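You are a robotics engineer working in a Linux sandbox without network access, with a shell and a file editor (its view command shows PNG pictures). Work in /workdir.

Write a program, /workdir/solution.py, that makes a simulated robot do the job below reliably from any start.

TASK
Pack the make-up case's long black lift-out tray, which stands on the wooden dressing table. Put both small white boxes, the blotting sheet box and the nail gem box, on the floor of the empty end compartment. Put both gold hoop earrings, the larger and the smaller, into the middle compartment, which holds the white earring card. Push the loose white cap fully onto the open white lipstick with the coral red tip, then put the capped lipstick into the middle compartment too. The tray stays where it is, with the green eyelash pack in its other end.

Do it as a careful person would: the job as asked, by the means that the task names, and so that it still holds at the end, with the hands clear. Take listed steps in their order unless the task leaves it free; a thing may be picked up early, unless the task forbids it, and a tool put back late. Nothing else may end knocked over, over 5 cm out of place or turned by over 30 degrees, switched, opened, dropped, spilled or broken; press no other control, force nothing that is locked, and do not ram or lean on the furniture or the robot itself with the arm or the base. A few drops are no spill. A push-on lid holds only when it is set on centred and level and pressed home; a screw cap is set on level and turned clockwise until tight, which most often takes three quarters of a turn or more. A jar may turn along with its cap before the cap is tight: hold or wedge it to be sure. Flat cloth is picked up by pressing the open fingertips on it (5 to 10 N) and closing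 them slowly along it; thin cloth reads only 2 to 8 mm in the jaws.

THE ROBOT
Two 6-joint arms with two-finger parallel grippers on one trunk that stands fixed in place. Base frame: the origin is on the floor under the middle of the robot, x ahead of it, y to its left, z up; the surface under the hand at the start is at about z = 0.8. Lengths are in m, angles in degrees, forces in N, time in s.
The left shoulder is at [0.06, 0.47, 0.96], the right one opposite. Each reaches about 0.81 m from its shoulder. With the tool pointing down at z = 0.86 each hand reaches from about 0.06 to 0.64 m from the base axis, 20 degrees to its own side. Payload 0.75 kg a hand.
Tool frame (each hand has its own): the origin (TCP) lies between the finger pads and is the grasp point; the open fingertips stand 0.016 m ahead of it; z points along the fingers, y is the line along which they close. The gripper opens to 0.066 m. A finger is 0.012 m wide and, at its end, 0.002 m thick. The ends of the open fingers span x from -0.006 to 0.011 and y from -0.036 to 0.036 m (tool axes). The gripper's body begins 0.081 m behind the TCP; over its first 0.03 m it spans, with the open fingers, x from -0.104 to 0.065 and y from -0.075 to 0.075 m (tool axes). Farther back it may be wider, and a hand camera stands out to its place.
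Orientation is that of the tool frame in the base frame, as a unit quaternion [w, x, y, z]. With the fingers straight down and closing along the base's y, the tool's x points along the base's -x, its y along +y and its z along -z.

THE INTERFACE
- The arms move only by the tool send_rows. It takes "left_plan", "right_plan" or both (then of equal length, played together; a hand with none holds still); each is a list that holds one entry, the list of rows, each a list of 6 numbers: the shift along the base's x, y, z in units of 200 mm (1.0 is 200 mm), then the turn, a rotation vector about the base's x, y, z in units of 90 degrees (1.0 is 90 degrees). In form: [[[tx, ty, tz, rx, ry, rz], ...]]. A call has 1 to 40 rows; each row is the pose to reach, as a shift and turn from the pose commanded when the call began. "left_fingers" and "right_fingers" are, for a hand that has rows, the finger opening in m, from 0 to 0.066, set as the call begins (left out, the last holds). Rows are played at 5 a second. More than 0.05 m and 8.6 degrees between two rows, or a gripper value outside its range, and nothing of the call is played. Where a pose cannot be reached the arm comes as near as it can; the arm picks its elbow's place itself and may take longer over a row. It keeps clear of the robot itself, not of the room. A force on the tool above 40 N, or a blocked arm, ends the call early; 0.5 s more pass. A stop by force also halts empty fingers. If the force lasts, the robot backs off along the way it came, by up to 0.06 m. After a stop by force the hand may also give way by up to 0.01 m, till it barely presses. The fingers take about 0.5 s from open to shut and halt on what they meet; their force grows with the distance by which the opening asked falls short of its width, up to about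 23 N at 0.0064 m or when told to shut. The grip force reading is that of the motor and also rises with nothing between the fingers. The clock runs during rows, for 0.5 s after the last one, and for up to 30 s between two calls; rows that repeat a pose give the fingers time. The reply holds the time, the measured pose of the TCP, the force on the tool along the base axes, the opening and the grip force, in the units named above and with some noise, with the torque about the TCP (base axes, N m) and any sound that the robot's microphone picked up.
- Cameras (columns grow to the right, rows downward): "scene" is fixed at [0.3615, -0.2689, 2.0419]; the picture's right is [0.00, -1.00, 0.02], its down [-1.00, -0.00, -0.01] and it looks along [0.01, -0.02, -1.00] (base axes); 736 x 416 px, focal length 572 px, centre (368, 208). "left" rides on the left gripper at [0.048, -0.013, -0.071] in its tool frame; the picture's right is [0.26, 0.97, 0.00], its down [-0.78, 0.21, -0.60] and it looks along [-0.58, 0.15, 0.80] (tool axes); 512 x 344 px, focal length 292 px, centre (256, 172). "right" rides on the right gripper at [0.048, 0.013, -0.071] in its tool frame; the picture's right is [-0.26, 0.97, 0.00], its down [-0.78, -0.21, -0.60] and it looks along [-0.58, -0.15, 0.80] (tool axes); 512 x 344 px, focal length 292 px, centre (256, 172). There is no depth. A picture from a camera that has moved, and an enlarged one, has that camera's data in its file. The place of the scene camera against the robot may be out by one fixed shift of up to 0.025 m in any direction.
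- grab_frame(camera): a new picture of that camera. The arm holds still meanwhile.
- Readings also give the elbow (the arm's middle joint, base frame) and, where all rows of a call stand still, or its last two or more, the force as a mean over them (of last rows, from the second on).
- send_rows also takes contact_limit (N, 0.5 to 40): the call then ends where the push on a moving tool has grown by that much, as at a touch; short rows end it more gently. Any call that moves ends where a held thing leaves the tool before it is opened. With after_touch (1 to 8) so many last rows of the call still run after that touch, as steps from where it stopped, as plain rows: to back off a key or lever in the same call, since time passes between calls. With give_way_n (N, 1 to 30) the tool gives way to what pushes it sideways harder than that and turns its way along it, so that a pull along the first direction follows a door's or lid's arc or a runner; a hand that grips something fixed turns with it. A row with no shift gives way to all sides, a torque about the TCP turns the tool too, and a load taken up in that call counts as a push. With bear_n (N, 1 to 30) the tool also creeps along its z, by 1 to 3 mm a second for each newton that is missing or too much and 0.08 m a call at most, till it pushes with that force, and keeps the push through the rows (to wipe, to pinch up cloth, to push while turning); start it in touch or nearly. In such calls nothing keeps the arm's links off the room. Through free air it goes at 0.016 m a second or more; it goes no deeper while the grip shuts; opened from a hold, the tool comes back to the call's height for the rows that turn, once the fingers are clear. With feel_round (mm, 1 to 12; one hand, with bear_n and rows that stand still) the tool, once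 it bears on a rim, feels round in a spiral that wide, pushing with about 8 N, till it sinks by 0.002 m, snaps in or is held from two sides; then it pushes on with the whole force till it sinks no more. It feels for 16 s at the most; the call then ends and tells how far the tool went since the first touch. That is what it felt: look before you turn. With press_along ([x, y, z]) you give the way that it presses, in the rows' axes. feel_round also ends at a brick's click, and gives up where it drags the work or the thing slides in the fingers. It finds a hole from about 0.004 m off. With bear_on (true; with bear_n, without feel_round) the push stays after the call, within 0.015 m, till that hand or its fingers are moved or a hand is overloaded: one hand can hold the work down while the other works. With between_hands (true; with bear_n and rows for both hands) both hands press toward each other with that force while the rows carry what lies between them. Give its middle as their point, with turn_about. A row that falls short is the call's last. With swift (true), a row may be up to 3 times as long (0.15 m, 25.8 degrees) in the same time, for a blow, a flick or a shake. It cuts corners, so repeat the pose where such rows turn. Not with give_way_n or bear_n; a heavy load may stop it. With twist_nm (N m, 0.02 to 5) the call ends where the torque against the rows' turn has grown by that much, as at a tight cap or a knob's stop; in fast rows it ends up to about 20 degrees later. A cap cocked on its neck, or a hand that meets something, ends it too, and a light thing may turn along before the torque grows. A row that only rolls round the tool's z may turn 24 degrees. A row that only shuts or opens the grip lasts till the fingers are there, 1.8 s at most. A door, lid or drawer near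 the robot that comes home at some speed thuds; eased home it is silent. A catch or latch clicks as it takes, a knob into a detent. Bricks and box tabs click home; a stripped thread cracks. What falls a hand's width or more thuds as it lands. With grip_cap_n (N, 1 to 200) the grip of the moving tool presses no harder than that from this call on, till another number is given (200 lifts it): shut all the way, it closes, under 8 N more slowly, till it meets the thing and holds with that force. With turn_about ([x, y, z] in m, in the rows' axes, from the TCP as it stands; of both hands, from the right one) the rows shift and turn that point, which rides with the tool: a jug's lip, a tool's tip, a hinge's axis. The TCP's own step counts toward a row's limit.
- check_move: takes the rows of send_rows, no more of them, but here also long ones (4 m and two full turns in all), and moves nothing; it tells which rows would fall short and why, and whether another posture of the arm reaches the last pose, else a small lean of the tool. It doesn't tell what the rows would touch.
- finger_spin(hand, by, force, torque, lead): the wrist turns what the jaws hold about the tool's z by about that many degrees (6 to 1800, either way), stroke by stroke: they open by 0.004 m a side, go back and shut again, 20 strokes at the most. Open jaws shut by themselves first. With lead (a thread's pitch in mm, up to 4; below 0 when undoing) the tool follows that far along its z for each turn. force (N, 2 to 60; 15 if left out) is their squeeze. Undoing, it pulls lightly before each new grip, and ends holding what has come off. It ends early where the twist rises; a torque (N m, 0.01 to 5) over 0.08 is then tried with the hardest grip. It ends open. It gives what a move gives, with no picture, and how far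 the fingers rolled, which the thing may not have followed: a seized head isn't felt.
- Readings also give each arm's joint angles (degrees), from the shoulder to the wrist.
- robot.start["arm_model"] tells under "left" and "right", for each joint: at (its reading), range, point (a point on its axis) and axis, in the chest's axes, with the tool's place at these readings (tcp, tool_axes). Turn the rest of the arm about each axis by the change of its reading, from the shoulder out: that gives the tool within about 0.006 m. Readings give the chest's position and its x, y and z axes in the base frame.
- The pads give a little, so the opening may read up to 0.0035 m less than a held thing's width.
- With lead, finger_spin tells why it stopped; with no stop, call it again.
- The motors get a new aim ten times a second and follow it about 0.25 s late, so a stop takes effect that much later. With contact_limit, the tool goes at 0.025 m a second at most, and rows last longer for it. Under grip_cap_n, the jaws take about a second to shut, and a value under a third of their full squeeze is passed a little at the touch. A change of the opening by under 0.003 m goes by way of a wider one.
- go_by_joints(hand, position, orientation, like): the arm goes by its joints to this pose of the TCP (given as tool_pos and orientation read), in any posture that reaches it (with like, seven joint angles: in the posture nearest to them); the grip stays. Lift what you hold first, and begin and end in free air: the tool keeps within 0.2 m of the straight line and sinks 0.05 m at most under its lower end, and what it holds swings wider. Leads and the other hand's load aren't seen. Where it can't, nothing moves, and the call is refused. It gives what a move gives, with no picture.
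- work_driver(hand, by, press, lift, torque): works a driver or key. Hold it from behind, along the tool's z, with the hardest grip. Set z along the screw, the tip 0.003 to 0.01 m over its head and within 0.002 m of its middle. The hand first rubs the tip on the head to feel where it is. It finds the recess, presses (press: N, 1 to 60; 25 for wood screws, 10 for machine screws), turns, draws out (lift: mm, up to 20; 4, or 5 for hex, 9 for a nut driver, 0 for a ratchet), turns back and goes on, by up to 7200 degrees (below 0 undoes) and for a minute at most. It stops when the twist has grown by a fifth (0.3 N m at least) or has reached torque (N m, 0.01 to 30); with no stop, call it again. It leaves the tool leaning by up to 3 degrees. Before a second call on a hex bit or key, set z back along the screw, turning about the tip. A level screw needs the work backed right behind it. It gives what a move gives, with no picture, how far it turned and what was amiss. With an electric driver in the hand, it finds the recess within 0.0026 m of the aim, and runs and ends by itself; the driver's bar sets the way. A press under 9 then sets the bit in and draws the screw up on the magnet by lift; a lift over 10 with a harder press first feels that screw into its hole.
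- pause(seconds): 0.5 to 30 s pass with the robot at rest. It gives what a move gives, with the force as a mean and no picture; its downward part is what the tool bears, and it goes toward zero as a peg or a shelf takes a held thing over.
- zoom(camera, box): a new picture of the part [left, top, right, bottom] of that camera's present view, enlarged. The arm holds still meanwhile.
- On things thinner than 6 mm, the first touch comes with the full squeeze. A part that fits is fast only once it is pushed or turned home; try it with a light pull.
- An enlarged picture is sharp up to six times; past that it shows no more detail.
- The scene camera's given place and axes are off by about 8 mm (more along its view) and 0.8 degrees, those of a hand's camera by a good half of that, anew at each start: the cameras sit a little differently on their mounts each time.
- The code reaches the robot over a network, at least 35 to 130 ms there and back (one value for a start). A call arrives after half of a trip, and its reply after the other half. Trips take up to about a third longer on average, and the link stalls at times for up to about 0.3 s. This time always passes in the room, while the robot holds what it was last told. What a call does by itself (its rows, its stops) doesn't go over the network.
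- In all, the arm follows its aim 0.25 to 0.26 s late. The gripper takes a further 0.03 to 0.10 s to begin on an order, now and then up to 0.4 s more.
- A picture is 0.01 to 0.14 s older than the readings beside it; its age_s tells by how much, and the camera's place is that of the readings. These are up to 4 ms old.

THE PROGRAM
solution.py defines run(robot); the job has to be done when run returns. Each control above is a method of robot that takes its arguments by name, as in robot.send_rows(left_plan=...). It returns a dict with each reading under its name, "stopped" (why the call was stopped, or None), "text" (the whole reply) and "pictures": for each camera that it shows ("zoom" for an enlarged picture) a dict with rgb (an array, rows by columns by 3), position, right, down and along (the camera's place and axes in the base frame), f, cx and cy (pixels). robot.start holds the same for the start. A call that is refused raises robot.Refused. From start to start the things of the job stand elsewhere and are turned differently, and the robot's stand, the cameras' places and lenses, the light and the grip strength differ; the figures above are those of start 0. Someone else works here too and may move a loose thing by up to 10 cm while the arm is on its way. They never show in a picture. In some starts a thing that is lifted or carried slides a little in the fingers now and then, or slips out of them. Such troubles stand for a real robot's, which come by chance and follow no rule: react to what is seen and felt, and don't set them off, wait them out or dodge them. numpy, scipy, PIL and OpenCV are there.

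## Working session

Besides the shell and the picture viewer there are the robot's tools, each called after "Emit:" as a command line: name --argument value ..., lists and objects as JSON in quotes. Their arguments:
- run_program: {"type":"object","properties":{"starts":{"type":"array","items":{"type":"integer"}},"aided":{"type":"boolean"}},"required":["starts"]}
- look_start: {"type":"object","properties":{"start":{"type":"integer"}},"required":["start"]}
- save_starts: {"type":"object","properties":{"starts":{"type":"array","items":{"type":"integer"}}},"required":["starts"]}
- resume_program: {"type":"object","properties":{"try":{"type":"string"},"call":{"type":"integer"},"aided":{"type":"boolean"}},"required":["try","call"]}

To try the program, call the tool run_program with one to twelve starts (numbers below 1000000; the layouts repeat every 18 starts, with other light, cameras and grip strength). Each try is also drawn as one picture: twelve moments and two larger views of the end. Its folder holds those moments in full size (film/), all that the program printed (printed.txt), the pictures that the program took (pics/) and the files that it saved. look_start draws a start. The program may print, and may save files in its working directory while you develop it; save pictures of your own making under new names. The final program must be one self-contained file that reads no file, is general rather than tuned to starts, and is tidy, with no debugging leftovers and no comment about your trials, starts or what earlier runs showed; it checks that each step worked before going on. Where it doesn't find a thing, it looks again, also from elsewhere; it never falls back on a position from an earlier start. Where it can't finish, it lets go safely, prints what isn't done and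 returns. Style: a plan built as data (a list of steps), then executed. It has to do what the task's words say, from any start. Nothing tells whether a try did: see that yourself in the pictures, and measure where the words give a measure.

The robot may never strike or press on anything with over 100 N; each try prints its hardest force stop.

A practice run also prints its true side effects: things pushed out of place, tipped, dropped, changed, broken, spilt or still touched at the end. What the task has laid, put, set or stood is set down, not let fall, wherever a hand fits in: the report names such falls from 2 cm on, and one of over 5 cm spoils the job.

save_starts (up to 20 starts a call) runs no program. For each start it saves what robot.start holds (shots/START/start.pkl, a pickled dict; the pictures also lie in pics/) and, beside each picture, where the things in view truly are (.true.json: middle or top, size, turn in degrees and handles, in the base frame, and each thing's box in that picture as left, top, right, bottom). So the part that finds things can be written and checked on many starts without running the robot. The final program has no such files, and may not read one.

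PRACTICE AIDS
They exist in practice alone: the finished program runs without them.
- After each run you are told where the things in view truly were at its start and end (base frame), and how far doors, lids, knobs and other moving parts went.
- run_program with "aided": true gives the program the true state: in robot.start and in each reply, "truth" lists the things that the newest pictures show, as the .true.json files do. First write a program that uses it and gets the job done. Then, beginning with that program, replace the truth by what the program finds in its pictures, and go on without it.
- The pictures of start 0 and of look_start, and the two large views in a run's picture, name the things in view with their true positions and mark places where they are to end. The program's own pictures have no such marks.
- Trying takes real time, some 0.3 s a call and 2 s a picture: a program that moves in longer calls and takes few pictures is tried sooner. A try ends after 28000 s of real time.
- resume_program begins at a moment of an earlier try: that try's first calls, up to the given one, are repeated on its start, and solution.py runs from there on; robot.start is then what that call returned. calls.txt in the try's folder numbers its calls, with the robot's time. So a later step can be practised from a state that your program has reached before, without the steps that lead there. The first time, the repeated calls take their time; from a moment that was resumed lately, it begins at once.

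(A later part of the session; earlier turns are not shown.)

```bash
cd /workdir/dev; cat p4_world.py
```

```text
# ----------------------------------------------------------------------------- things

class Thing:
    """A thing that stands upright. Once seen, its place and yaw are a part of the estimate."""

    def __init__(self, name, shape, estimate):
        self.name, self.shape, self.estimate = name, shape, estimate
        self.foot = None
        estimate.restart(name, np.zeros(3))

    @property
    def known(self):
        return self.foot is not None

    def pose(self):
        x, y, yaw = self.estimate[self.name]
        return shift(x, y, self.foot) @ turn(2, yaw)

    def place(self):
        return place_of(self.pose())

    def block(self, berth=WIDE_BERTH):
        size = self.shape.size
        return Block(self.pose() @ shift(z=size[2] / 2), size, berth)

    def assume(self, pose, doubt):
        """Take it to stand at this pose, give or take a length."""
        self.foot = pose[2, 3]
        self.estimate.restart(self.name, self.deviations(doubt), [*pose[:2, 3], yaw_of(pose)])

    def loosen(self, doubt):
        self.estimate.loosen(self.name, self.deviations(doubt))

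    def deviations(self, doubt):
        return [doubt, doubt, min(doubt / self.shape.size[0], 0.2) * (len(self.shape.yaws) > 1)]

    def observe(self, picture, least=0.55, guess=None):
        """Find it near its place and learn from that. Tells whether it is there."""
        def predict():
            return picture.seen_from(self.pose())

        names, slop, width = (picture.camera, self.name), self.shape.slop, self.shape.size[1]
        to_eye = np.r_[place_of(inverse(predict())), 0, 0, 0] * 2 * slop / width
        noise = np.diag(np.repeat([slop, slop / width], 3) ** 2) + np.outer(to_eye, to_eye)
        spread = np.linalg.cholesky(self.estimate.doubt(predict, names, noise))
        if guess is None:
            sighting = picture.track(self.shape, self.pose(), spread)
        else:
            start = np.linalg.solve(spread, untwist(inverse(self.pose()) @ guess))
            sighting = picture.fit(self.shape, self.pose(), spread, start)
        if sighting.quality > least:
            self.estimate.update(predict, names, noise, picture.seen_from(sighting.pose),
                                 sighting.covariance)
        return sighting.quality > least

    def adopt(self, picture, sighting, foot):
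        """Take it to be what was sighted, wherever it was before."""
        self.assume(shift(*sighting.pose[:2, 3], foot) @ turn(2, yaw_of(sighting.pose)), 0.06)
        self.observe(picture, 0.3, sighting.pose)


def tray_walls(tray):
    """The four walls and the two dividers."""
    (length, width), wall = TRAY_OUTER, (TRAY_OUTER[1] - TRAY_INNER[1]) / 2
    walls = [(0, (width - wall) / 2, length, wall), ((length - wall) / 2, 0, wall, width),
             (COMPARTMENT_PITCH / 2, 0, wall, width)]
    return [Block(tray @ shift(side * x, side * y, TRAY_HEIGHT / 2), np.r_[size, TRAY_HEIGHT], TIGHT_BERTH)
            for x, y, *size in walls for side in (1, -1)]


# ----------------------------------------------------------------------------- looking

PLATFORM = Block(shift(-0.05, 0, 0.7), np.array([0.5, 1.2, 0.27]))
CLUTTER = Block(shift(0.6, 0, TABLE), np.array([0.8, 3, 0.156]), (0.004, 0.015))
TABLE_CORNERS = np.array([[0.2, -0.95], [0.74, 0.95]])
SCENE_ERRORS = np.r_[0.015, 0.015, 0.02, np.full(3, 0.8 * DEG)]
LEANS = np.array([-24, -12, 0, 12, 24]) * DEG


def views(place, distances, leans=LEANS):
    """Poses of a hand whose camera sees a place between the fingers and beyond them."""
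    distances = np.asarray(distances)
    return products(shift(*place), YAWS, turn(0, leans[::2]), DOWN @ turn(1, leans),
                    shift(0.4 * distances - 0.008, 0, -distances))


class Workplace:
    """What is known of the table, and the looking that keeps it up to date."""

    def __init__(self, robot):
        self.robot, self.estimate = robot, Filter()
        self.estimate.restart("scene", SCENE_ERRORS)
        self.arms = [Arm(robot, side, self.estimate) for side in ("left", "right")]
        self.tray = Thing("tray", TRAY_SHAPE, self.estimate)
        self.card = Thing("earring card", CARD_SHAPE, self.estimate)
        self.things = {name: Thing(name, shape, self.estimate) for name, shape in [
            ("first box", BOX_SHAPE), ("second box", BOX_SHAPE), ("first hoop", HOOP_SHAPE),
            ("second hoop", HOOP_SHAPE), ("cap", CAP_SHAPE), ("lipstick", LIPSTICK_SHAPE)]}
        self.overview, self.tiles, self.case = None, [], None
        self.parked, self.surveyed = set(), False

    @property
    def ready_arms(self):
        return [arm for arm in self.arms if arm.calibrated]

    def case_block(self):
        return Block(self.case, CASE, (0.01, 0.035))

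    def furniture(self):
        """The robot's platform, the case, and the bottles and lamps at the back on either side."""
        if self.case is None:
            return [PLATFORM]
        return [PLATFORM, self.case_block()] + [
            Block(self.case @ shift(0.1, side * 0.82, -CASE[2] / 2), np.array([0.4, 0.8, 0.4]))
            for side in (1, -1)]

    def obstacles(self, *but):
        """All that a hand has to keep clear of near the table, but for these things."""
        things = [thing for thing in self.things.values()
                  if thing.known and thing not in but and thing.shape.size[2] > 0.01]
        return (self.furniture() + tray_walls(self.tray.pose())
                + [thing.block(TIGHT_BERTH if thing.shape is BOX_SHAPE else WIDE_BERTH) for thing in things])

    def travel(self, arm, pose):
        """Move an arm above the things on the table, with the other one out of the way."""
        for other in self.arms:
            if other is not arm:
                self.park(other)
        self.parked.discard(arm)
        self.surveyed = False
        arm.travel(pose, self.furniture() + [CLUTTER])

    def park(self, arm):
        if arm not in self.parked:
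            if self.case is None and arm.pose()[0, 3] > 0.25:
                arm.slide(shift(0.25 - arm.pose()[0, 3]) @ arm.pose(), 1.0)
            side = np.sign(arm.chain.shoulder[1])
            arm.travel(shift(0.085, side * 0.2, 1.03) @ turn(2, -side * 60 * DEG) @ DOWN,
                       self.furniture() + [CLUTTER])
            self.parked.add(arm)

    def scene_picture(self, box=None):
        data = shot(self.robot, "scene", box)
        return Picture("scene", data, lambda: camera_pose(data) @ twist(self.estimate["scene"]))

    def hand_picture(self, arm, data, q=None, past_load=True):
        """A hand's picture in which the fingers, their load and what is hidden are ignored."""
        q = arm.q if q is None else q
        picture = Picture(arm.side, data, lambda: arm.pose(q) @ arm.mount(),
                          0.002 if arm.calibrated else 0.015)
        for side in (1, -1):
            picture.hide(arm.pose(q), finger_body(arm.opening, side, [0, 0.06]))
        if arm.held and past_load:
            picture.hide(arm.pose(q) @ arm.hold, arm.held.shape.vertices)
        if self.case is not None:
            picture.blocks.append(self.case_block())
        if self.tray.known:
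            picture.blocks += tray_walls(self.tray.pose() @ shift(z=-TRIM_HEIGHT / 2))
        return picture

    def look(self, arm, closely_at=None):
        """A new picture of a hand; enlarged round a place, if one is given."""
        box = None
        if closely_at is not None:
            view = self.hand_picture(arm, arm.first_picture)
            middle = view.pixels(transform(inverse(view.locate()), np.array([closely_at])))[0]
            corner = np.clip(middle - view.size / 4, 0, view.size / 2)
            box = np.r_[corner, corner + view.size / 2]
        return self.hand_picture(arm, shot(self.robot, arm.side, box))

    def view_costs(self, arm, poses, points, shun=()):
        """How poorly each pose suits for seeing the points afresh."""
        costs = strain(arm.chain, poses, OPEN, self.furniture() + [CLUTTER])
        usable = np.isfinite(costs)
        if usable.any():
            q, view = arm.chain.joints(poses[usable]), self.hand_picture(arm, arm.first_picture)
            hidden = 1 - view.shows(points, poses[usable] @ arm.mount()).mean(1)
            novelty = np.min([norm((q - other) * [1.5, 1.5, 1.5, 1, 1, 0.4]) for other in shun]
                             or [0], 0)
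            way = np.abs(q - arm.q).max(1)
            costs[usable] = 0.4 * costs[usable] + 6 * hidden + 0.2 * way - novelty
        return costs

    def go_and_see(self, arms, poses, points, shun=()):
        """Bring the best of these hands to its best pose for seeing the points. Gives its arm."""
        costs = np.array([self.view_costs(arm, poses, points, shun) for arm in arms])
        which, best = np.unravel_index(costs.argmin(), costs.shape)
        if np.isinf(costs[which, best]):
            raise Trouble("no hand can get there to look")
        self.travel(arms[which], poses[best])
        return arms[which]

    def top_views(self, compartment, distances):
        """Poses of a hand above a compartment, and the points round its floor."""
        middle = self.tray.pose() @ shift(compartment)
        aside = shift(*grid([-0.03, 0, 0.03], [-0.03, 0, 0.03]))
        return (products(middle, aside, views(np.zeros(3), distances)),
                transform(middle, rectangle(COMPARTMENT * 0.95, FLOOR_LEVEL, 2)))

    def survey(self):
        """Take the scene camera's pictures with the arms out of the way."""
        if not self.surveyed:
            for arm in self.arms:
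                self.park(arm)
            self.overview = self.scene_picture()
            size = self.overview.size
            self.tiles = [self.scene_picture(np.r_[corner, corner + size * 9 / 16])
                          for corner in np.stack(grid([0, 7 / 16], [0, 7 / 16]), -1) * size]
            self.surveyed = True
            self.place_case()

    def place_case(self):
        self.case, covered = self.overview.find_case()
        if covered < 0.2:
            self.surveyed = False
            raise Trouble("the make-up case, which the arms must avoid, can't be made out")
        for picture in [self.overview] + self.tiles:
            picture.blocks = [self.case_block()]

    def find_tray(self):
        """Find the tray, and which way round it stands."""
        self.survey()
        picture, shun = self.overview, []
        for y in (0, -0.3, 0.3, -0.5, 0.5, None):
            sightings = picture.find(TRAY_SHAPE, *TABLE_CORNERS)
            if sightings and sightings[0].quality > 0.55:
                break
            if y is None:
                raise Trouble("the tray can't be found")
            place = np.array([0.36, y, TABLE])
            picture = self.look(self.go_and_see(self.arms, views(place, [0.25]), place[None]))
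        sighting = sightings[0]
        ends = sighting.pose @ turn(2, [0, np.pi])
        floor = np.stack(grid(COMPARTMENT_PITCH + np.linspace(-0.035, 0.035, 8),
                              np.linspace(-0.055, 0.055, 12), [0.02]), -1)
        greens = picture.tint_at(-PINK, transform(ends, floor))
        greens = np.nan_to_num(greens, nan=np.nanmedian(greens) + 0.3)
        sighting.pose = ends[greens.mean(1).argmax()]
        self.tray.adopt(picture, sighting, TABLE)

    def calibrate(self, arm):
        """Learn an arm's errors from the earring card and from its own fingers.

        Where the pictures don't agree, all that they taught is forgotten and it begins anew.
        """
        estimate, shun = self.estimate, []
        for _ in range(3):
            before = estimate.state.copy(), estimate.covariance.copy(), self.card.foot
            shots = self.study_card(arm, shun)
            arm.calibrated = bool(shots) and self.study_fingers(arm, [data for data, _ in shots])
            if arm.calibrated:
                for data, q in shots:
                    self.tray.observe(self.hand_picture(arm, data, q), 0.65)
                self.place_case()
                return
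            estimate.state, estimate.covariance, self.card.foot = before
        raise Trouble(f"the {arm.side} arm can't be calibrated")

    def study_card(self, arm, shun):
        """See the card from all sides. Gives the pictures with their postures, if they agree."""
        shots, seen = [], 0
        while seen < 8:
            if len(shots) - seen > 3:
                return []
            poses, points = self.top_views(MIDDLE, [0.2])
            if seen:
                poses = views(self.card.place(), [0.12, 0.17])
                points = transform(self.card.pose(), rectangle(CARD * 1.2, 0.002, 2))
            self.go_and_see([arm], poses, points, shun)
            shun.append(arm.q)
            shots.append((shot(self.robot, arm.side), arm.q))
            picture = self.hand_picture(arm, *shots[-1])
            if self.card.known:
                seen += self.card.observe(picture, 0.75)
            elif sighting := self.spot(self.card, picture, self.tray.place(), 0.08, 0.9):
                self.card.adopt(picture, sighting, FLOOR)
                seen += 1
        return shots

    def study_fingers(self, arm, shots):
        """Fit the fingers to the brightest of many pictures, in which only they stay dark."""
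        def predict():
            return inverse(arm.mount())

        brightest = np.max([data["rgb"] for data in shots + [arm.first_picture]], 0)
        picture = Picture(arm.side, dict(shots[0], rgb=brightest), arm.mount)
        noise = np.diag(np.repeat([0.0001, 0.1 * DEG], 3) ** 2)
        spread = np.linalg.cholesky(self.estimate.doubt(predict, [arm.side], noise))
        best = max((picture.track(fingers_shape(arm.opening), np.eye(4), widening * spread)
                    for widening in (1, 1.5, 2, 3)), key=lambda sighting: sighting.quality)
        if best.quality > 0.8:
            self.estimate.update(predict, [arm.side], noise, picture.seen_from(best.pose),
                                 best.covariance)
        return best.quality > 0.8

    def ground(self, place):
        """The height of the table or of the tray's floor at a place."""
        inside = self.tray.block().distance(np.r_[place[:2], FLOOR]) < 0
        return FLOOR if inside else TABLE

    def plausible(self, thing, place):
        """Whether a thing can stand at a place, where neither its twin nor the card is seen."""
        twins = [other for other in self.things.values()
                 if other.known and other is not thing and other.shape is thing.shape]
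        clearance = min(wall.distance(place) for wall in tray_walls(self.tray.pose()))
        left_there = thing.known and norm(thing.place() - place) < 0.05
        on_card = thing.shape is not HOOP_SHAPE and self.card.known and self.card.block().distance(place) < 0.005
        return (clearance > thing.shape.size[1] / 2 - 0.008 and (left_there or not on_card)
                and all(norm(place - twin.place()) > 0.012 for twin in twins))

    def sightings(self, thing, picture, low, high, foot=TABLE):
        """What may be the thing in a picture, between two corners."""
        return [sighting for sighting in picture.find(thing.shape, low, high, foot)
                if self.plausible(thing, np.r_[sighting.pose[:2, 3], FLOOR])]

    def spot(self, thing, picture, place, reach, least=0.6):
        """The best sighting of a thing round a place, the nearer the better, or None."""
        found = [sighting for span in (0.015, reach) for sighting in self.sightings(
            thing, picture, place[:2] - span, place[:2] + span, self.ground(place))]
        return max((sighting for sighting in found if sighting.quality > least), default=None,
                   key=lambda sighting: sighting.quality - 3 * norm(place_of(sighting.pose) - place))

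    def leads(self, thing):
        """Places where a thing may be, the likeliest first."""
        if thing.known:
            yield from [thing.place()] * 2
        if thing.known or not self.tiles:
            self.survey()
        tried = []
        found = [one for tile in self.tiles for one in self.sightings(thing, tile, *TABLE_CORNERS)]
        for sighting in sorted(found, key=lambda one: -one.quality):
            place = np.r_[sighting.pose[:2, 3], TABLE]
            if sighting.quality > 0.35 and len(tried) < 4 and all(norm(place - p) > 0.04 for p in tried):
                tried.append(place)
                yield place
        cells = np.stack(grid(*(np.arange(*ends, 0.03) for ends in TABLE_CORNERS.T), [TABLE]), -1)
        away = norm(cells - (thing.place() if thing.known else self.tray.place()))
        cells = cells[np.argsort(away - 0.5 * ~self.overview.shows(cells)[0])]
        reach = np.min([norm(cells - arm.chain.shoulder) for arm in self.ready_arms], 0)
        free = np.min([block.distance(cells) for block in self.furniture()], 0)
        cells = cells[(reach < 0.7) & (free > 0.03)]
        for _ in range(16):
            if len(cells):
                yield cells[0]
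                cells = cells[norm(cells - cells[0]) > 0.11]

    def search(self, thing):
        """Look with the hands' cameras till the thing is seen where a clue or a first look put it."""
        shun = []
        for place in self.leads(thing):
            for _ in range(2):
                try:
                    arm = self.go_and_see(self.ready_arms, views(place, [0.12, 0.16]),
                                          place + circle(0.04, 0.01, 8), shun)
                except Trouble:
                    break
                shun.append(arm.q)
                picture = self.look(arm)
                if not (sighting := self.spot(thing, picture, place, 0.14)):
                    break
                expected, place = place, place_of(sighting.pose)
                if norm(place[:2] - expected[:2]) < 0.025:
                    thing.adopt(picture, sighting, self.ground(place))
                    return
        raise Trouble(f"the {thing.name} can't be found")
```

```bash
cd /workdir/dev; sed -n 1,420p p5_job.py
```

```text
# ----------------------------------------------------------------------------- handling

@dataclass
class Grasp:
    """How a thing is taken: the hand's poses on it, and the turns that leave it the same.

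    The openings are those to come down over it, to hold it and to let it go. The hand looks
    a last time from its hover above the grip, and aims deeper than the grip to touch the table.
    """
    grips: np.ndarray
    spins: np.ndarray
    opening: float
    width: float
    release: float
    hover: float
    deeper: float = 0.0
    squeeze: float = FULL_SQUEEZE

    @property
    def ajar(self):
        return (self.width + self.release) / 2


TILTS = np.arange(-35, 36, 5) * DEG
FROM_ABOVE = DOWN @ turn(1, TILTS)
ON_THE_TIPS = shift(z=0.005 * np.abs(np.sin(TILTS))) @ FROM_ABOVE
GRASPS = {
    BOX_SHAPE: Grasp(shift(z=0.009) @ FROM_ABOVE, turn(2, [0, np.pi]), OPEN, BOX[1], 0.054, 0.04,
                     squeeze=CARTON_SQUEEZE),
    HOOP_SHAPE: Grasp(products(shift(y=[HOOP_RADIUS, -HOOP_RADIUS]), ON_THE_TIPS), YAWS,
                      0.022, 0.0, 0.014, 0.03, deeper=0.003),
    CAP_SHAPE: Grasp(shift(z=0.024) @ FROM_ABOVE, YAWS, 0.045, 2 * CAP_RADIUS, 0.045, 0.04),
    CAPPED_SHAPE: Grasp(shift(z=0.036) @ FROM_ABOVE, YAWS, 0.045, 2 * CAP_RADIUS, 0.04, 0.055),
}
LIFT = 0.095
SLIDES = np.diag([0.003, 0.0004, 0.003, 1 * DEG, 5 * DEG, 1 * DEG])


class Hands(Workplace):
    """Picking things up and setting them down. Goals are poses relative to a thing, their site."""

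    def __init__(self, robot):
        super().__init__(robot)
        self.origin = None

    def holder(self, thing):
        return next((arm for arm in self.arms if arm.held is thing), None)

    def expect(self, thing, arm, least=0.5):
        """Make sure that a thing is where it was, and learn its place better."""
        middle = thing.place() + [0, 0, thing.shape.size[2] / 2]
        if not thing.observe(self.look(arm, middle if thing.shape.size[0] < 0.03 else None), least):
            raise Trouble(f"the {thing.name} isn't seen where it was")

    def choose(self, thing, site, goals, penalties=0.0):
        """The best arm, spin and grip for bringing a thing to one of the goals, or None."""
        grasp, blocks = GRASPS[thing.shape], self.obstacles(thing, site)
        costs = []
        for arm in self.ready_arms:
            taking, leaving = (
                strain(arm.chain, products(poses, grasp.grips), opening, blocks, LIFT).reshape(len(poses), -1)
                for poses, opening in ((thing.pose() @ grasp.spins, grasp.opening),
                                       (site.pose() @ goals, grasp.ajar)))
            costs.append(taking + (leaving.T + penalties).min(1))
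        if np.isinf(np.min(costs)):
            return None
        which, spin, grip = np.unravel_index(np.argmin(costs), np.shape(costs))
        return self.ready_arms[which], grasp.spins[spin], grasp.grips[grip]

    def pick_up(self, thing, choice):
        """Take a thing as chosen and lift it above the others. Gives the arm."""
        if choice is None:
            raise Trouble(f"no hand can take the {thing.name} to its place")
        (arm, spin, grip), grasp = choice, GRASPS[thing.shape]

        def at(height):
            return shift(z=height) @ thing.pose() @ spin @ grip

        self.travel(arm, at(LIFT))
        thing.observe(self.look(arm))
        arm.slide(at(grasp.hover))
        self.expect(thing, arm)
        arm.set_fingers(grasp.opening)
        if arm.lower(at(-grasp.deeper)) > 0.005 + grasp.deeper:
            raise Trouble(f"the fingers met something on the way down to the {thing.name}")
        arm.set_fingers(0, grasp.squeeze)
        self.origin = arm.pose()
        miss = untwist(inverse(arm.pose()) @ at(0)) * [1, 0, 1, 0, 1, 0]
        arm.held, arm.hold = thing, twist(miss) @ inverse(grip)
        if abs(arm.opening - grasp.width) > 0.005:
            self.let_go(arm)
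            raise Trouble(f"the fingers missed the {thing.name}")
        self.rise(arm, LIFT)
        self.check_hold(arm)
        return arm

    def rise(self, arm, height):
        if reason := arm.slide(shift(z=height) @ arm.pose()):
            raise Trouble(reason)

    def holds(self, arm):
        return arm.opening > max(GRASPS[arm.held.shape].width - 0.007, 0.001)

    def check_hold(self, arm):
        """Make sure that the hand still has its thing."""
        if not self.holds(arm):
            raise Trouble(f"the {arm.held.name} isn't in the hand")

    def see_held(self, arm):
        """The likeliest pose of the hand, were its thing still where it was in the fingers."""
        picture = self.hand_picture(arm, shot(self.robot, arm.side), past_load=False)
        shape = arm.held.shape.held_at(arm.hold)
        guesses = np.r_[np.zeros((1, 6)), 1.5 * picture.random.standard_normal((40, 6))]
        fits = [picture.fit(shape, arm.pose(), SLIDES, guess) for guess in guesses]
        return max(fits, key=lambda fit: fit.quality - 0.01 * fit.surprise**2)

    def note_slide(self, arm):
        """Learn how a thing has slid in the fingers."""
        self.check_hold(arm)
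        sighting = self.see_held(arm)
        if sighting.quality < 0.45:
            raise Trouble(f"the {arm.held.name} isn't in the hand as it was")
        arm.hold = inverse(arm.pose()) @ sighting.pose @ arm.hold

    def best_goal(self, arm, site, goals, penalties=0.0):
        """The goal that suits the hand best, as it holds its thing now."""
        costs = penalties + strain(arm.chain, site.pose() @ goals @ inverse(arm.hold),
                                   GRASPS[arm.held.shape].ajar, self.obstacles(arm.held, site), LIFT)
        if np.isinf(costs.min()):
            raise Trouble(f"the hand can't bring the {arm.held.name} to its place")
        return goals[np.argmin(costs + 0.02 * np.abs(arm.chain.joints(
            site.pose() @ goals @ inverse(arm.hold)) - arm.q).max(1))]

    def put_in_tray(self, thing, goals, penalties=0.0):
        """Bring a thing to the best of these goals in the tray."""
        arm = self.holder(thing) or self.pick_up(thing, self.choose(thing, self.tray, goals, penalties))
        goal = self.best_goal(arm, self.tray, goals, penalties)

        def at(height):
            return shift(z=height) @ self.tray.pose() @ goal @ inverse(arm.hold)

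        self.travel(arm, at(LIFT))
        self.check_hold(arm)
        arm.slide(at(TRAY_HEIGHT + 0.008))
        arm.settle(at(TRAY_HEIGHT + 0.008), 0.0015)
        height_left = arm.lower(at(-0.001))
        self.check_hold(arm)
        if height_left > 0.016:
            raise Trouble(f"the {thing.name} met something on the way into the tray")
        self.let_go(arm)
        self.tray.loosen(0.0005)

    def let_go(self, arm):
        """Open the fingers, note where their thing was left, and draw the hand up."""
        thing = arm.held
        arm.set_fingers(GRASPS[thing.shape].release)
        self.note_loss(arm)
        self.rise(arm, LIFT)
        arm.set_fingers(OPEN)

    def note_loss(self, arm):
        pose = arm.pose() @ arm.hold
        place = place_of(pose)
        arm.held.assume(shift(*place[:2], self.ground(place)) @ turn(2, yaw_of(pose)), 0.004)
        arm.held = None

    def recover(self):
        """Put back what a hand holds, and bring both hands up and open."""
        for arm in self.arms:
            if arm.held and not self.holds(arm):
                self.note_loss(arm)
            height = TABLE + LIFT - (arm.pose() @ arm.hold if arm.held else arm.pose())[2, 3]
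            if height > 0.01:
                self.rise(arm, height)
            if arm.held:
                self.travel(arm, shift(z=LIFT) @ self.origin)
                arm.slide(shift(z=0.07) @ self.origin)
                arm.lower(self.origin)
                self.let_go(arm)
            elif arm.opening < OPEN - 0.004:
                arm.set_fingers(OPEN)

    def withdraw(self):
        """Set down what is still held, wherever that is, and take the arms away."""
        for arm in self.arms:
            with suppress(Trouble):
                if arm.held:
                    arm.lower(shift(z=TABLE - (arm.pose() @ arm.hold)[2, 3]) @ arm.pose())
                    self.let_go(arm)
                self.park(arm)


# ----------------------------------------------------------------------------- the job

BOTH_WAYS = turn(2, [0, np.pi])
PRESSES = (12, 20, 28)    # N


class Job(Hands):
    """The steps of the job, and what has to be seen after each."""

    def get_ready(self):
        """Find the tray, calibrate the arms that reach into it, and note where the things stand."""
        self.find_tray()
        hands = products(self.tray.pose() @ shift([END, MIDDLE], 0, 0.02), YAWS, FROM_ABOVE)
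        costs = {arm: strain(arm.chain, hands, 0.0, self.furniture(), LIFT).min() for arm in self.arms}
        for arm in sorted(self.arms, key=costs.get):
            if costs[arm] < 4:
                with suppress(Trouble):
                    self.calibrate(arm)
        if not self.ready_arms:
            raise Trouble("no arm could be calibrated")
        for thing in self.things.values():
            with suppress(Trouble):
                self.search(thing)

    def in_tray(self, thing):
        """A thing's pose relative to the tray."""
        return inverse(self.tray.pose()) @ thing.pose()

    def lies_in(self, thing, compartment):
        if not thing.known or self.holder(thing):
            return False
        corners = transform(self.in_tray(thing), thing.shape.vertices)[:, :2] - [compartment, 0]
        return bool(np.all(np.abs(corners) < COMPARTMENT / 2 + 0.006))

    def askew(self, box):
        """The angle between a box's long side and the tray's."""
        return np.arcsin(abs(self.in_tray(box)[1, 0]))

    def measure(self, compartment):
        """Learn the tray's place afresh from straight above a compartment."""
        self.tray.loosen(0.003)
        shun = []
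        for _ in range(4):
            arm = self.go_and_see(self.ready_arms, *self.top_views(compartment, [0.17]), shun)
            shun.append(arm.q)
            if self.tray.observe(self.look(arm), 0.45):
                return
        raise Trouble("the tray isn't seen where it was")

    def put_box(self, box, across):
        """Put a box lengthwise into the end compartment, by way of the middle one if need be."""
        goals = shift(END, across, FLOOR_LEVEL) @ BOTH_WAYS
        if self.choose(box, self.tray, goals) is None and not self.lies_in(box, MIDDLE):
            goals = products(shift(*grid([-0.006, 0.006], [-0.01, 0.01], [FLOOR_LEVEL])), BOTH_WAYS)
        self.put_in_tray(box, goals)

    def put_first_box(self, box):
        self.measure(END)
        far_side = np.sign(self.tray.pose()[0, 1])
        self.put_box(box, far_side * 0.012)

    def first_box_is_in(self, box):
        return self.both_boxes_are_in() or self.lies_in(box, END) and self.askew(box) < 25 * DEG

    def push_box_aside(self, box):
        """Push a box against the nearer side of the tray with the shut fingers."""
        if not self.first_box_is_in(box):
            raise Trouble(f"the {box.name} no longer lies in the end compartment")
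        self.measure(END)
        along, across = place_of(self.in_tray(box))[:2]
        side, height = np.sign(across), 0.008
        reach = BOX[1] / 2 + FINGER_END + FINGER_TAPER * (BOX[2] - height)
        start = across - side * (reach + 0.007 + 0.02 * self.askew(box))
        end = side * (COMPARTMENT[1] / 2 - BOX[1] / 2 - reach)
        hands = products(shift(along, start, FLOOR_LEVEL + height), BOTH_WAYS, FROM_ABOVE)
        costs = np.array([strain(arm.chain, self.tray.pose() @ hands, 0.0, self.obstacles(box), LIFT)
                          for arm in self.ready_arms])
        if np.isinf(costs.min()):
            raise Trouble(f"the fingers don't fit behind the {box.name}")
        which, best = np.unravel_index(costs.argmin(), costs.shape)
        arm = self.ready_arms[which]

        def at(way, height=0.0):
            return self.tray.pose() @ shift(0, way, height) @ hands[best]

        self.travel(arm, at(0, LIFT))
        arm.set_fingers(0)
        arm.slide(at(0, TRAY_HEIGHT))
        self.expect(box, arm, 0.4)
        if arm.lower(at(0)) > 0.006:
            raise Trouble(f"the fingers met something behind the {box.name}")
        arm.slide(at(end - start), 0.1)
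        arm.slide(at(end - start - side * 0.006), 0.3)
        box.assume(self.tray.pose() @ shift(along, end + side * reach, FLOOR_LEVEL), 0.004)
        self.tray.loosen(0.001)
        self.rise(arm, LIFT)
        arm.set_fingers(OPEN)

    def box_is_aside(self, box):
        gap = (COMPARTMENT[1] - BOX[1]) / 2 - abs(self.in_tray(box)[1, 3])
        aside = self.lies_in(box, END) and gap < 0.003 and self.askew(box) < 6 * DEG
        return aside or self.both_boxes_are_in()

    def put_second_box(self, box):
        """Put it where one finger is as far from the first box as the other is from the rim."""
        across = self.in_tray(self.things["first box"])[1, 3]
        inner = abs(across) - BOX[1] / 2 - FINGER_TAPER * BOX[2]
        outer = -COMPARTMENT[1] / 2 + FINGER_TAPER * (TRAY_HEIGHT - FLOOR_LEVEL)
        self.put_box(box, np.sign(across) * (inner + outer) / 2)

    def both_boxes_are_in(self, _=None):
        return all(self.lies_in(self.things[name], END) for name in ("first box", "second box"))

    def card_side(self):
        return np.sign(self.in_tray(self.card)[1, 3])

    def hoops_in_tray(self):
        return [place_of(self.in_tray(thing))[:2] for thing in self.things.values()
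                if thing.shape is HOOP_SHAPE and self.lies_in(thing, MIDDLE)]

    def put_hoop(self, hoop):
        """Lay it on the card's side of the middle compartment, not quite on the other hoop."""
        places = shift(*grid([-0.012, 0.012], [-0.024, 0, 0.024], [FLOOR_LEVEL + 0.005]))
        goals = products(places, YAWS)
        penalties = 1 - self.card_side() * goals[:, 1, 3] / 0.024
        for other in self.hoops_in_tray():
            penalties += 5 * (norm(goals[:, :2, 3] - other) < 0.018)
        self.put_in_tray(hoop, goals, penalties)

    def is_in_the_middle(self, thing):
        return self.lies_in(thing, MIDDLE)

    def put_cap_on(self, lipstick):
        """Lower the cap over the lipstick, press it home and see that the lipstick comes up with it."""
        cap, seats = self.things["cap"], shift(z=BASE_HEIGHT) @ YAWS
        self.search(cap)
        arm = self.pick_up(cap, self.choose(cap, lipstick, seats))
        seat = self.best_goal(arm, lipstick, seats)

        def at(height):
            return shift(z=height - BASE_HEIGHT) @ lipstick.pose() @ seat @ inverse(arm.hold)

        def lipstick_stands_there():
            poses = products(shift(*circle(0.034, 0, 16).T), at(LIFT + np.array([0.002, 0.015])))
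            points, shun = transform(lipstick.pose(), lipstick.shape.vertices[len(BASE):]), []
            for _ in range(2):
                shun.append(self.go_and_see([arm], poses, points, shun).q)
                if lipstick.observe(self.look(arm, lipstick.place() + [0, 0, 0.04]), 0.5):
                    return True
            return False

        if not lipstick_stands_there():
            raise Trouble("the lipstick isn't seen where it was")
        self.note_slide(arm)
        arm.slide(at(LIFT), 0.3)
        arm.lower(at(BULLET_TOP + 0.008))
        self.note_slide(arm)
        arm.settle(at(BULLET_TOP + 0.008), 0.0007)
        arm.sounds = ""
        if arm.lower(at(BASE_HEIGHT - 0.001)) > 0.008:
            raise Trouble("the cap doesn't go down over the lipstick")
        for force in PRESSES:
            arm.press(force)
            if "snap" in arm.sounds:
                break
        else:
            raise Trouble("the cap doesn't snap on")
        self.rise(arm, LIFT - BASE_HEIGHT)
        if lipstick_stands_there():
            raise Trouble("the cap doesn't hold on the lipstick")
        self.origin = at(BASE_HEIGHT)
        cap.foot, lipstick.shape = None, CAPPED_SHAPE
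        arm.held, arm.hold = lipstick, arm.hold @ shift(z=-BASE_HEIGHT)

    def is_capped(self, lipstick):
        return lipstick.shape is CAPPED_SHAPE

    def put_lipstick(self, lipstick):
        """Stand it on the bare floor of the middle compartment, clear of the card and the hoops."""
        places = shift(*grid([-0.024, 0, 0.024], [-0.038, -0.028, 0.028, 0.038], [FLOOR_LEVEL]))
        goals = products(places, YAWS)
        gaps = [self.card.block().distance(place_of(self.tray.pose() @ goals))]
        gaps += [np.abs(norm(goals[:, :2, 3] - hoop) - HOOP_RADIUS) for hoop in self.hoops_in_tray()]
        self.put_in_tray(lipstick, goals, (np.maximum(0.026 - np.min(gaps, 0), 0) / 0.005) ** 2)


@dataclass(eq=False)
class Step:
    """A step is done when its thing is found by eye and passes the check."""
    text: str
    thing: str
    action: callable
    check: callable


PLAN = [
    Step("put the first box into the end compartment", "first box",
         Job.put_first_box, Job.first_box_is_in),
    Step("push the first box aside", "first box", Job.push_box_aside, Job.box_is_aside),
    Step("put the second box into the end compartment", "second box",
         Job.put_second_box, Job.both_boxes_are_in),
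    Step("put the first hoop into the middle compartment", "first hoop",
         Job.put_hoop, Job.is_in_the_middle),
    Step("put the second hoop into the middle compartment", "second hoop",
         Job.put_hoop, Job.is_in_the_middle),
    Step("push the cap onto the lipstick", "lipstick", Job.put_cap_on, Job.is_capped),
    Step("put the capped lipstick into the middle compartment", "lipstick",
         Job.put_lipstick, Job.is_in_the_middle),
]
TRIES = 4
ROUNDS = 14


def carry_out(job, step):
    """Look and act in turn till a step is seen to be done. Tells whether it had to act."""
    thing = job.things[step.thing]
    for tries in range(TRIES + 1):
        if not job.holder(thing):
            job.search(thing)
        if step.check(job, thing):
            return tries > 0
        if tries < TRIES:
            step.action(job, thing)
    raise Trouble("it isn't seen to be done")
```

```bash
cd /workdir/dev; sed -n '421,$p' p5_job.py
```

```text
def execute(job, plan):
    """Go through the plan till a whole round finds nothing to do. Gives the steps that are left."""
    troubles = Counter()
    for _ in range(ROUNDS):
        left, acted = list(plan), False
        try:
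            job.recover()
            while left:
                acted |= carry_out(job, left[0])
                left.pop(0)
        except Trouble as trouble:
            print(f"While trying to {left[0].text}: {trouble}.")
            troubles[left[0]] += 1
        if not (left or acted) or left and troubles[left[0]] > TRIES:
            break
    return left


def run(robot):
    job, left = Job(robot), PLAN
    try:
        job.get_ready()
        left = execute(job, PLAN)
        job.recover()
    except Trouble as trouble:
        print(f"Stopped: {trouble}.")
    job.withdraw()
    print("Not done: " + "; ".join(step.text for step in left) if left else "The tray is packed.")
```

```bash
cd /workdir/dev; cat sim.py; echo ------; cat hook.py; echo ------; cat hook2.py; echo -----; cat x_drop.py; echo ----; cat ed.py; echo ---; cat sh.py; echo ---; cat off.py
```

```text
"""logic-level simulation: perfect kinematics, truth instead of vision"""
from off import *
import off
exec(open('/workdir/dev/p5_job.py').read())
from truth import *
from fake import Fake
NAMES=dict(zip(['first box','second box','first hoop','second hoop','cap','lipstick'],['blotting sheet box','nail gem box','hoop60','hoop62','lipstick cap','lipstick']))
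def simulate(s,seed=0,jitter=0.0,verbose=False):
    rng=np.random.default_rng(seed); T=layout(s); rob=Fake(s); log=[]
    Arm.PLAY=np.full(6,1e-6); Arm.PLAY_BY_LOAD=Arm.SAG_BY_LOAD=np.zeros(6); Arm.learn_play=lambda *a: None
    names=dict(NAMES)
    if seed%2: names['first box'],names['second box']=names['second box'],names['first box']
    if seed//2%2: names['first hoop'],names['second hoop']=names['second hoop'],names['first hoop']
    true={n:tpose(T[t]) for n,t in names.items()}; tray=tpose(T['lift-out tray']); true['tray']=tray; true['earring card']=tpose(T.get('earring card',T['lift-out tray']),FLOOR)
    case=tpose(T['case'])@shift(z=.2275)
    if jitter:
        n=list(names)[rng.integers(6)]
        for _ in range(100):
            a=rng.uniform(0,7); p=shift(jitter*np.cos(a),jitter*np.sin(a))@true[n]; r=.045 if 'box' in n else .03 if 'hoop' in n else .012
            if Block(tray,np.r_[TRAY_OUTER,.1]).distance(place_of(p))>r+.01 and Block(case,CASE).distance(place_of(p))>r+.01 and p[0,3]>T['lipstick cap']['centre'][0]-.06+r and all(norm(place_of(p)-place_of(true[m]))>r+.05 for m in names if m!=n): true[n]=p; log.append('moved %s to %s'%(n,place_of(p)[:2])); break
    class J(Job):
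        def find_tray(j):
            j.case=case; j.tray.assume(tray,.001)
            for a in j.arms: j.park(a)
        def place_case(j): pass
        def study_fingers(j,*a): return True
        def spot(j,thing,pic,place,*a): return Sighting(true[thing.name],None,1,1)
        def leads(j,thing): yield place_of(true[thing.name])
        def holds(j,arm): return True
        def note_slide(j,arm): pass
        def note_loss(j,arm): t=arm.held; Job.note_loss(j,arm); true[t.name]=t.pose()
        def push_box_aside(j,b): Job.push_box_aside(j,b); true[b.name]=shift(*rng.normal(0,.0007,2))@b.pose()
        def pick_up(j,t,c):
            if c: log.append('%s%.0f'%(c[0].side[0],lean_of(c[2])/DEG))
            j.w=GRASPS[t.shape].width; return Job.pick_up(j,t,c)
    j=J(rob)
    for st in PLAN: st.action=getattr(J,st.action.__name__)
    def observe(t,pic,*a,**k): return not (t.shape is LIPSTICK_SHAPE and any('snap' in a.sounds for a in j.arms))
    Thing.observe=observe
    def setf(a,o,*q): a.opening_=max(o,getattr(j,'w',0)) if o==0 else o; a.opening=a.opening_; rob.r=dict(rob.r); rob.r[a.side+'_opening']=a.opening
    Arm.set_fingers=setf
    def press(a,f): a.sounds='snap'
    Arm.press=press
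    G=globals(); G['print']=lambda *a: log.append(' '.join(map(str,a))); G['Job_']=Job
    t0=time.time(); j.get_ready(); log.append('ready '+''.join(a.side[0] for a in j.ready_arms)); ok=not execute(j,PLAN)
    for a in j.arms: j.park(a)
    del G['print']; print(s,seed,'OK' if ok else 'FAIL','t=%.0f'%rob.t,'cpu %.0f'%(time.time()-t0),' | '.join(l[:120] for l in log),flush=True)
if __name__=='__main__':
    for s in eval(sys.argv[1]):
        for seed in eval(sys.argv[2]): simulate(s,seed,float(sys.argv[3]) if len(sys.argv)>3 else 0)
------


import pickle, time, os
class Proxy:
    def __init__(s,robot):
        s.r=robot; s.start=robot.start; s.Refused=robot.Refused; s.log=[('start',{},robot.start)]; s.T={}; s.t=0; s.n=0; s.note(robot.start)
    def note(s,r):
        s.t=r.get('time',s.t)
        for t in r.get('truth',[]): s.T[t['name'] if t['name']!='hoop earring' else 'hoop%d'%round(t['size'][0]*1000)]=t
    def __getattr__(s,n):
        def f(**k):
            r=getattr(s.r,n)(**k); s.n+=1; s.note(r)
            if 'pictures' in r and r['pictures']:
                s.log.append((n,k,dict(r,pictures={c:dict(d,rgb=cv2.imencode('.jpg',d['rgb'][...,::-1],[1,97])[1]) for c,d in r['pictures'].items()})))
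            else: s.log.append((n,k,r))
            if r['stopped']: dbg('STOP',r['stopped'])
            for l in r.get('text','').split('\n'):
                if 'sound' in l.lower() or 'heard' in l.lower() or 'click' in l.lower(): dbg('SOUND',l)
            return r
        return f
PX=None
def dbg(*a):
    with open('debug.txt','a') as f: print('[%d %.0f]'%(PX.n,PX.t),*a,file=f)
def mm(v): return (np.array(v)*1e3).round(1)
def overlay(pic,shape,pose,name):
    im=pic.rgb.clip(0,255).astype('u1')[...,::-1].copy(); im[pic.hidden>0,0]=120
    for u in pic.pixels(transform(pic.seen_from(pose),pic.outline(shape,pose)[0])):
        if abs(u).max()<5000: cv2.circle(im,(int(u[0]*16),int(u[1]*16)),8,(0,255,0),-1,cv2.LINE_AA,4)
    cv2.putText(im,name,(3,14),0,.5,(0,255,255),1); cv2.imwrite('ov_%04d_%s.jpg'%(PX.n,name.split(' q')[0].replace(' ','_')),im)
_fit=Picture.fit
def fit(s,*a,**k):
    r=_fit(s,*a,**k); Picture.last=r; return r
Picture.fit=fit
_obs=Thing.observe
def observe(s,pic,least=0.55,guess=None):
    b=pic.seen_from(s.pose()); r=_obs(s,pic,least,guess); g=Picture.last
    dbg('  obs',pic.camera,s.name,'OK' if r else 'NO','%.2f/%.2f'%(g.matched,g.in_view),'moved',mm(place_of(inverse(b)@pic.seen_from(s.pose()))),'at',mm(s.place()))
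    if s.name not in('tray','earring card') or not r: overlay(pic,s.shape,s.pose() if r else g.pose,'%s q%.2f'%(s.name,g.quality))
    return r
Thing.observe=observe
def traced(cls,*names):
    for n in names:
        def w(s,*a,_f=getattr(cls,n),_n=n,**k):
            dbg(_n,*[getattr(x,'name',getattr(x,'side',x if isinstance(x,str) else '')) for x in a])
            try: return _f(s,*a,**k)
            except Trouble as e: dbg('TROUBLE in',_n,e); raise
        setattr(cls,n,w)
traced(Workplace,'survey','find_tray','calibrate','search')
def hooked(main):
    def run(robot):
        global PX
        PX=robot=Proxy(robot); np.set_printoptions(precision=2,suppress=True,linewidth=170); t0=time.process_time()
        try: main(robot)
        finally: pickle.dump(robot.log,open('log.pkl','wb')); dbg('cpu',time.process_time()-t0)
    return run
------

TN={'first box':['blotting sheet box','nail gem box'],'second box':['blotting sheet box','nail gem box'],'first hoop':['hoop60','hoop62'],'second hoop':['hoop60','hoop62'],'cap':['lipstick cap'],'lipstick':['lipstick'],'tray':['lift-out tray'],'earring card':['earring card']}
def truth_of(name,place):
    c=[PX.T[n] for n in TN[name] if n in PX.T]
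    return min(c,key=lambda t: norm(np.array(t['centre'][:2])-place[:2])) if c else None
def tdiff(name,pose,h=0):
    p=transform(pose,np.array([[0,0,h]]))[0]; t=truth_of(name,p)
    return '' if t is None else 'err %s tyaw %.1f yaw %.1f'%(mm(p-t['centre']),t.get('yaw',0),yaw_of(pose)/DEG)
def observe(s,pic,least=0.55,guess=None):
    b=pic.seen_from(s.pose()); r=_obs(s,pic,least,guess); g=Picture.last
    dbg('  obs',pic.camera,s.name,'OK' if r else 'NO','%.2f/%.2f'%(g.matched,g.in_view),'moved',mm(place_of(inverse(b)@pic.seen_from(s.pose()))),'at',mm(s.place()),tdiff(s.name,s.pose(),s.shape.size[2]/2))
    if s.name!='earring card' or not r: overlay(pic,s.shape,s.pose() if r else g.pose,'%s q%.2f'%(s.name,g.quality))
    return r
Thing.observe=observe
def wrap(cls,name,after):
    f=getattr(cls,name)
    def w(s,*a,**k):
        r=f(s,*a,**k); after(s,r,*a,**k); return r
    setattr(cls,name,w)
def missed(tag):
    def f(arm,r,pose,*a,**k): d=difference(pose,arm.pose()); dbg('   ',tag,mm(d[:3]),(d[3:]/DEG).round(1),'z',mm(arm.pose()[2,3]),'F',arm.reply[arm.side+'_contact_force'])
    return f
wrap(Arm,'lower',missed('lower')); wrap(Arm,'settle',missed('settle'))
wrap(Arm,'set_fingers',lambda a,r,o,*q: dbg('    fingers',o,'->',a.opening,a.reply[a.side+'_finger_force'],'z',mm(a.pose()[2,3])))
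wrap(Arm,'push',lambda a,r,f: len(f)<5 and dbg('    ease',f[-1],'F',a.reply[a.side+'_contact_force']))
wrap(Arm,'press',lambda a,r,f: dbg('    press',f,mm(place_of(a.pose())),'F',a.reply[a.side+'_contact_force']))
wrap(Hands,'choose',lambda s,r,t,*a: dbg('  choose',t.name,r and (r[0].side,'lean %.0f'%(lean_of(r[2])/DEG),r[0].chain.joints(t.pose()@r[1]@r[2])/DEG)))
wrap(Job,'lies_in',lambda s,r,t,c: t.known and dbg('  in',t.name,r,mm(place_of(s.in_tray(t))),'%.1f'%(yaw_of(s.in_tray(t))/DEG)))
wrap(Workplace,'hand_picture',lambda s,r,*a,**k: setattr(Picture,'latest',r))
wrap(Workplace,'sightings',lambda s,r,t,p,lo,hi,*a: hi[0]-lo[0]>.04 and dbg('  sightings',t.name,p.camera,[('%.2f/%.2f'%(g.matched,g.in_view),*mm(place_of(g.pose)).round().tolist()) for g in r[:3]]))
def report_held(s,arm,r,tag):
    pic=Picture.latest; sh=arm.held.shape.held_at(arm.hold); h=inverse(arm.pose())@r.pose@arm.hold; d=untwist(h@inverse(arm.hold)); t=truth_of(arm.held.name,place_of(arm.pose()))
    dbg('  '+tag,arm.held.name,'%.2f/%.2f'%(r.matched,r.in_view),'slid',mm(d[:3]),(d[3:]/DEG).round(1),'open',arm.opening,'| nominal',tdiff(arm.held.name,arm.pose()@arm.hold,arm.held.shape.size[2]/2),'tilt',t and t['tilt'],'vs %.0f'%(lean_of(arm.pose()@arm.hold)/DEG))
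    overlay(pic,sh,r.pose,'held q%.2f'%r.quality)
_sh=Hands.see_held
def see_held(s,arm):
    r=_sh(s,arm); report_held(s,arm,r,'held'); return r
Hands.see_held=see_held
_ch=Hands.check_hold
def check_hold(s,arm):
    t=truth_of(arm.held.name,place_of(arm.pose())); dbg('  hold',arm.held.name,arm.opening,tdiff(arm.held.name,arm.pose()@arm.hold,arm.held.shape.size[2]/2),'tilt',t and t['tilt'],'vs %.0f'%(lean_of(arm.pose()@arm.hold)/DEG))
    _ch(s,arm)
Hands.check_hold=check_hold
_slide=Arm.slide
def slide(s,pose,pace=.5,**k):
    r=_slide(s,pose,pace,**k); PX.log[-1][1]['miss']=difference(pose,s.pose()); return r
Arm.slide=slide
traced(Hands,'pick_up','put_in_tray','recover','let_go'); traced(Job,'measure')
_co=carry_out
def carry_out(job,step):
    dbg('=== STEP',step.text); r=_co(job,step); dbg('=== done'); return r
_print=print
def print(*a,**k):
    _print(*a,**k)
    if 'file' not in k: dbg('PRINT',*a)
run=hooked(run)
_look=Workplace.hand_picture
def hand_picture(s,arm,data,q=None,**k):
    p=_look(s,arm,data,q,**k)
    if data is not arm.first_picture and q is None:
        PX.log[-1][1]['meta']=dict(cam=p.locate(),hand=arm.pose(),opening=arm.opening,hold=arm.hold,held=arm.held and arm.held.name,things={t.name:t.pose() for t in [s.tray,s.card,*s.things.values()] if t.known},case=s.case,truth=dict(PX.T))
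    return p
Workplace.hand_picture=hand_picture

_sf=Workplace.study_fingers
def study_fingers(s,arm,shots):
    r=_sf(s,arm,shots); dbg('  fingers',arm.side,r,'%.2f'%Picture.last.quality,mm(s.estimate[arm.side][13:16])); return r
Workplace.study_fingers=study_fingers
-----

def experiment(robot):
    job=Job(robot); job.find_tray(); arm=job.arms[1]; job.calibrate(arm); cap,lip=job.things['cap'],job.things['lipstick']
    rng=np.random.default_rng(int(abs(robot.start['left_tool_pos'][0])*1e4)+int(abs(robot.start['right_contact_force'][0])*10))
    job.search(lip); job.search(cap)
    for i in range(4):
        job.pick_up(cap,job.choose(cap,lip,shift(z=BASE_HEIGHT)@YAWS))
        goal=shift(*((lip.place()-cap.place())*.5*[1,1,0]))@arm.pose()
        ps=arm.line(arm.q,arm.posture(goal)); arm.follow(ps,1.0,right_fingers=.03); job.note_loss(arm); arm.set_fingers(OPEN); robot.pause(seconds=3); job.look(arm)
        t=PX.T['lipstick cap']; dbg('LANDED',t,'from',cap.place(),arm.sounds)
        if t['tilt']>20 or t['centre'][2]<.7: break
        job.search(cap)
    job.survey(); t=PX.T['lipstick cap']; dbg('LANDED',t); p=np.r_[t['centre'][:2],TABLE]
    if t['centre'][2]<.7: return
    shun=[]
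    for k in range(7):
        shun.append(job.go_and_see([arm],views(p,[.12] if k<2 else [.08,.1],LEANS*(1 if k<2 else 1.6)),p+circle(.03,.01,8),shun).q); job.look(arm,None if k<2 else p+[0,0,.01]); dbg('PIC',k,PX.T['lipstick cap']['centre'])
run=hooked(experiment)
----
def sub(f,a,b,n=1):
    s=open(f).read(); assert s.count(a)>=1,(f,a); open(f,'w').write(s.replace(a,b) if n==0 else s.replace(a,b,n))
def between(f,a,b,new):
    s=open(f).read(); i=s.index(a); j=s.index(b,i+1) if b else len(s); open(f,'w').write(s[:i]+new+s[j:])
---
import sys,cv2,glob,numpy as np
run=sys.argv[1]; cols=int(sys.argv[2]); ims=[]
for n in sys.argv[3:]:
    f=sorted(glob.glob(f'/workdir/runs/{run}/ov_{int(n):04d}_*'))
    if f: im=cv2.imread(f[-1])
    else:
        from off import logpics
        if 'P' not in globals(): P=logpics(run)
        im=P[int(n)]['rgb'][...,::-1].copy()
    im=cv2.resize(im,(480,322),interpolation=cv2.INTER_AREA); cv2.putText(im,n,(3,316),0,.5,(255,255,0),1); ims.append(im)
ims+=[ims[0]*0]*(-len(ims)%cols)
cv2.imwrite('/tmp/s.png',np.vstack([np.hstack(ims[i:i+cols]) for i in range(0,len(ims),cols)]))
---
"""offline helpers: load parts, replay logged pictures"""
from scipy.optimize import least_squares
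import sys,pickle,time,glob; sys.path.insert(0,'/workdir/dev')
exec(''.join(open(f'/workdir/dev/{p}.py').read() for p in('p1_kin','p2_arm','p3_see','p4_world')))
np.set_printoptions(precision=2,suppress=True,linewidth=190)
def tname(t): return t['name'] if t['name']!='hoop earring' else 'hoop%d'%round(t['size'][0]*1000)
def tpose(t,z=TABLE): return shift(t['centre'][0],t['centre'][1],z)@turn(2,t['yaw']*DEG)
def loadrun(run):
    L=pickle.load(open(f'/workdir/runs/{run}/log.pkl','rb')); T={}; P=[]; tag=''; last=L[0][2]
    for n,k,r,*_ in L:
        for t in r.get('truth',[]): T.setdefault(tname(t),t)
        if n=='tag': tag=k
        if 'left_opening' in r: last=r
        if n in('grab_frame','zoom'): P.append((tag,k['camera'],n=='zoom',list(r['pictures'].values())[0],last))
    class R: start=L[0][2]
    return R,T,P
def draw(pic,shape,pose,im=None,col=(0,255,0)):
    if im is None:
        im=pic.rgb.clip(0,255).astype('u1')[...,::-1].copy(); im[pic.hidden>0,0]=120
    pts=pic.outline(shape,pose)[0] if shape.solids else shape.probes.mean(1)
    for u in pic.pixels(transform(pic.seen_from(pose),pts)):
        if abs(u).max()<5000: cv2.circle(im,(int(u[0]*16),int(u[1]*16)),8,col,-1,cv2.LINE_AA,4)
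    return im
def sheet(ims,n,name='/tmp/m1.png',size=(512,344)):
    ims=[cv2.resize(i,size,interpolation=cv2.INTER_AREA) for i in ims]; ims+=[ims[0]*0]*(-len(ims)%n)
    cv2.imwrite(name,np.vstack([np.hstack(ims[i:i+n]) for i in range(0,len(ims),n)]))
def handpic(arm,data,opening=None):
    q=arm.chain.joints(camera_pose(data)@inverse(arm.given_mount))
    p=Picture(arm.side,data,lambda: arm.pose(q)@arm.mount()); p.q=q
    if opening is not None:
        for sd in(1,-1): p.hide(arm.pose(q),finger_body(opening,sd,[0,.06]))
    return p
def scenepic(est,data):
    g=camera_pose(data); return Picture('scene',data,lambda: g@twist(est['scene']))
def fitfingers(a,D):
    pic=Picture(a.side,dict(D[0],rgb=np.max([d['rgb'] for d in D],0)),a.mount); N=np.diag(np.r_[[.0001]*3,[.1*DEG]*3]**2); pr=lambda: inverse(a.mount())
    for i in range(3):
        s=pic.track(fingers_shape(OPEN),np.eye(4),np.linalg.cholesky(a.estimate.doubt(pr,[a.side],N)))
        if s.matched>.6: a.estimate.update(pr,[a.side],N,pic.seen_from(s.pose),s.covariance); return
    print('no fingers')
SH={'blotting sheet box':BOX_SHAPE,'nail gem box':BOX_SHAPE,'hoop60':HOOP_SHAPE,'hoop62':HOOP_SHAPE,'lipstick cap':CAP_SHAPE,'lipstick':LIPSTICK_SHAPE}
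def calib(run,h,n=8,verbose=True):
    R,T,P=loadrun(run); est=Filter(); a=Arm(R,h,est); D=[p[3] for p in P if p[1]==h and p[0] in('cal','') and not p[2]][:n]
    if len(D)<6: return None
    tray=Thing('tray',TRAY_SHAPE,est); card=Thing('card',CARD_SHAPE,est); tray.assume(tpose(T['lift-out tray']),.02); card.assume(tpose(T['earring card'],TABLE+.003),.02)
    fitfingers(a,D); out=''
    for d in D:
        pic=handpic(a,d,OPEN); b=inverse(tray.pose())@a.pose(pic.q); ok=tray.observe(pic); pic.blocks=tray_walls(tray.pose()); ok2=card.observe(pic)
        out+=' %.2f/%.2f:%.1f'%(tray.sighting.quality,card.sighting.quality,norm(difference(b,inverse(tray.pose())@a.pose(pic.q))[:3])*1e3)
    if verbose: print(run,h,out)
    return a,tray,card,T,P
def logpics(run):
    L=pickle.load(open(f'/workdir/runs/{run}/log.pkl','rb')); P={}
    for i,(n,k,r) in enumerate(L):
        if n in('grab_frame','zoom'):
            d=dict(list(r['pictures'].values())[0]); d['rgb']=cv2.imdecode(d['rgb'],1)[...,::-1].copy(); d['camera']=k['camera']; d['meta']=k.get('meta'); d['truth']=r.get('truth'); P[i]=d
    return P
def metapic(d,hide_held=False):
    m=d['meta']; p=Picture(d['camera'],d,lambda: m['cam'],.002)
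    for sd in(1,-1): p.hide(m['hand'],finger_body(m['opening'],sd,[0,.06]))
    p.blocks=tray_walls(m['things']['tray']@shift(z=-TRIM_HEIGHT/2)); return p
```

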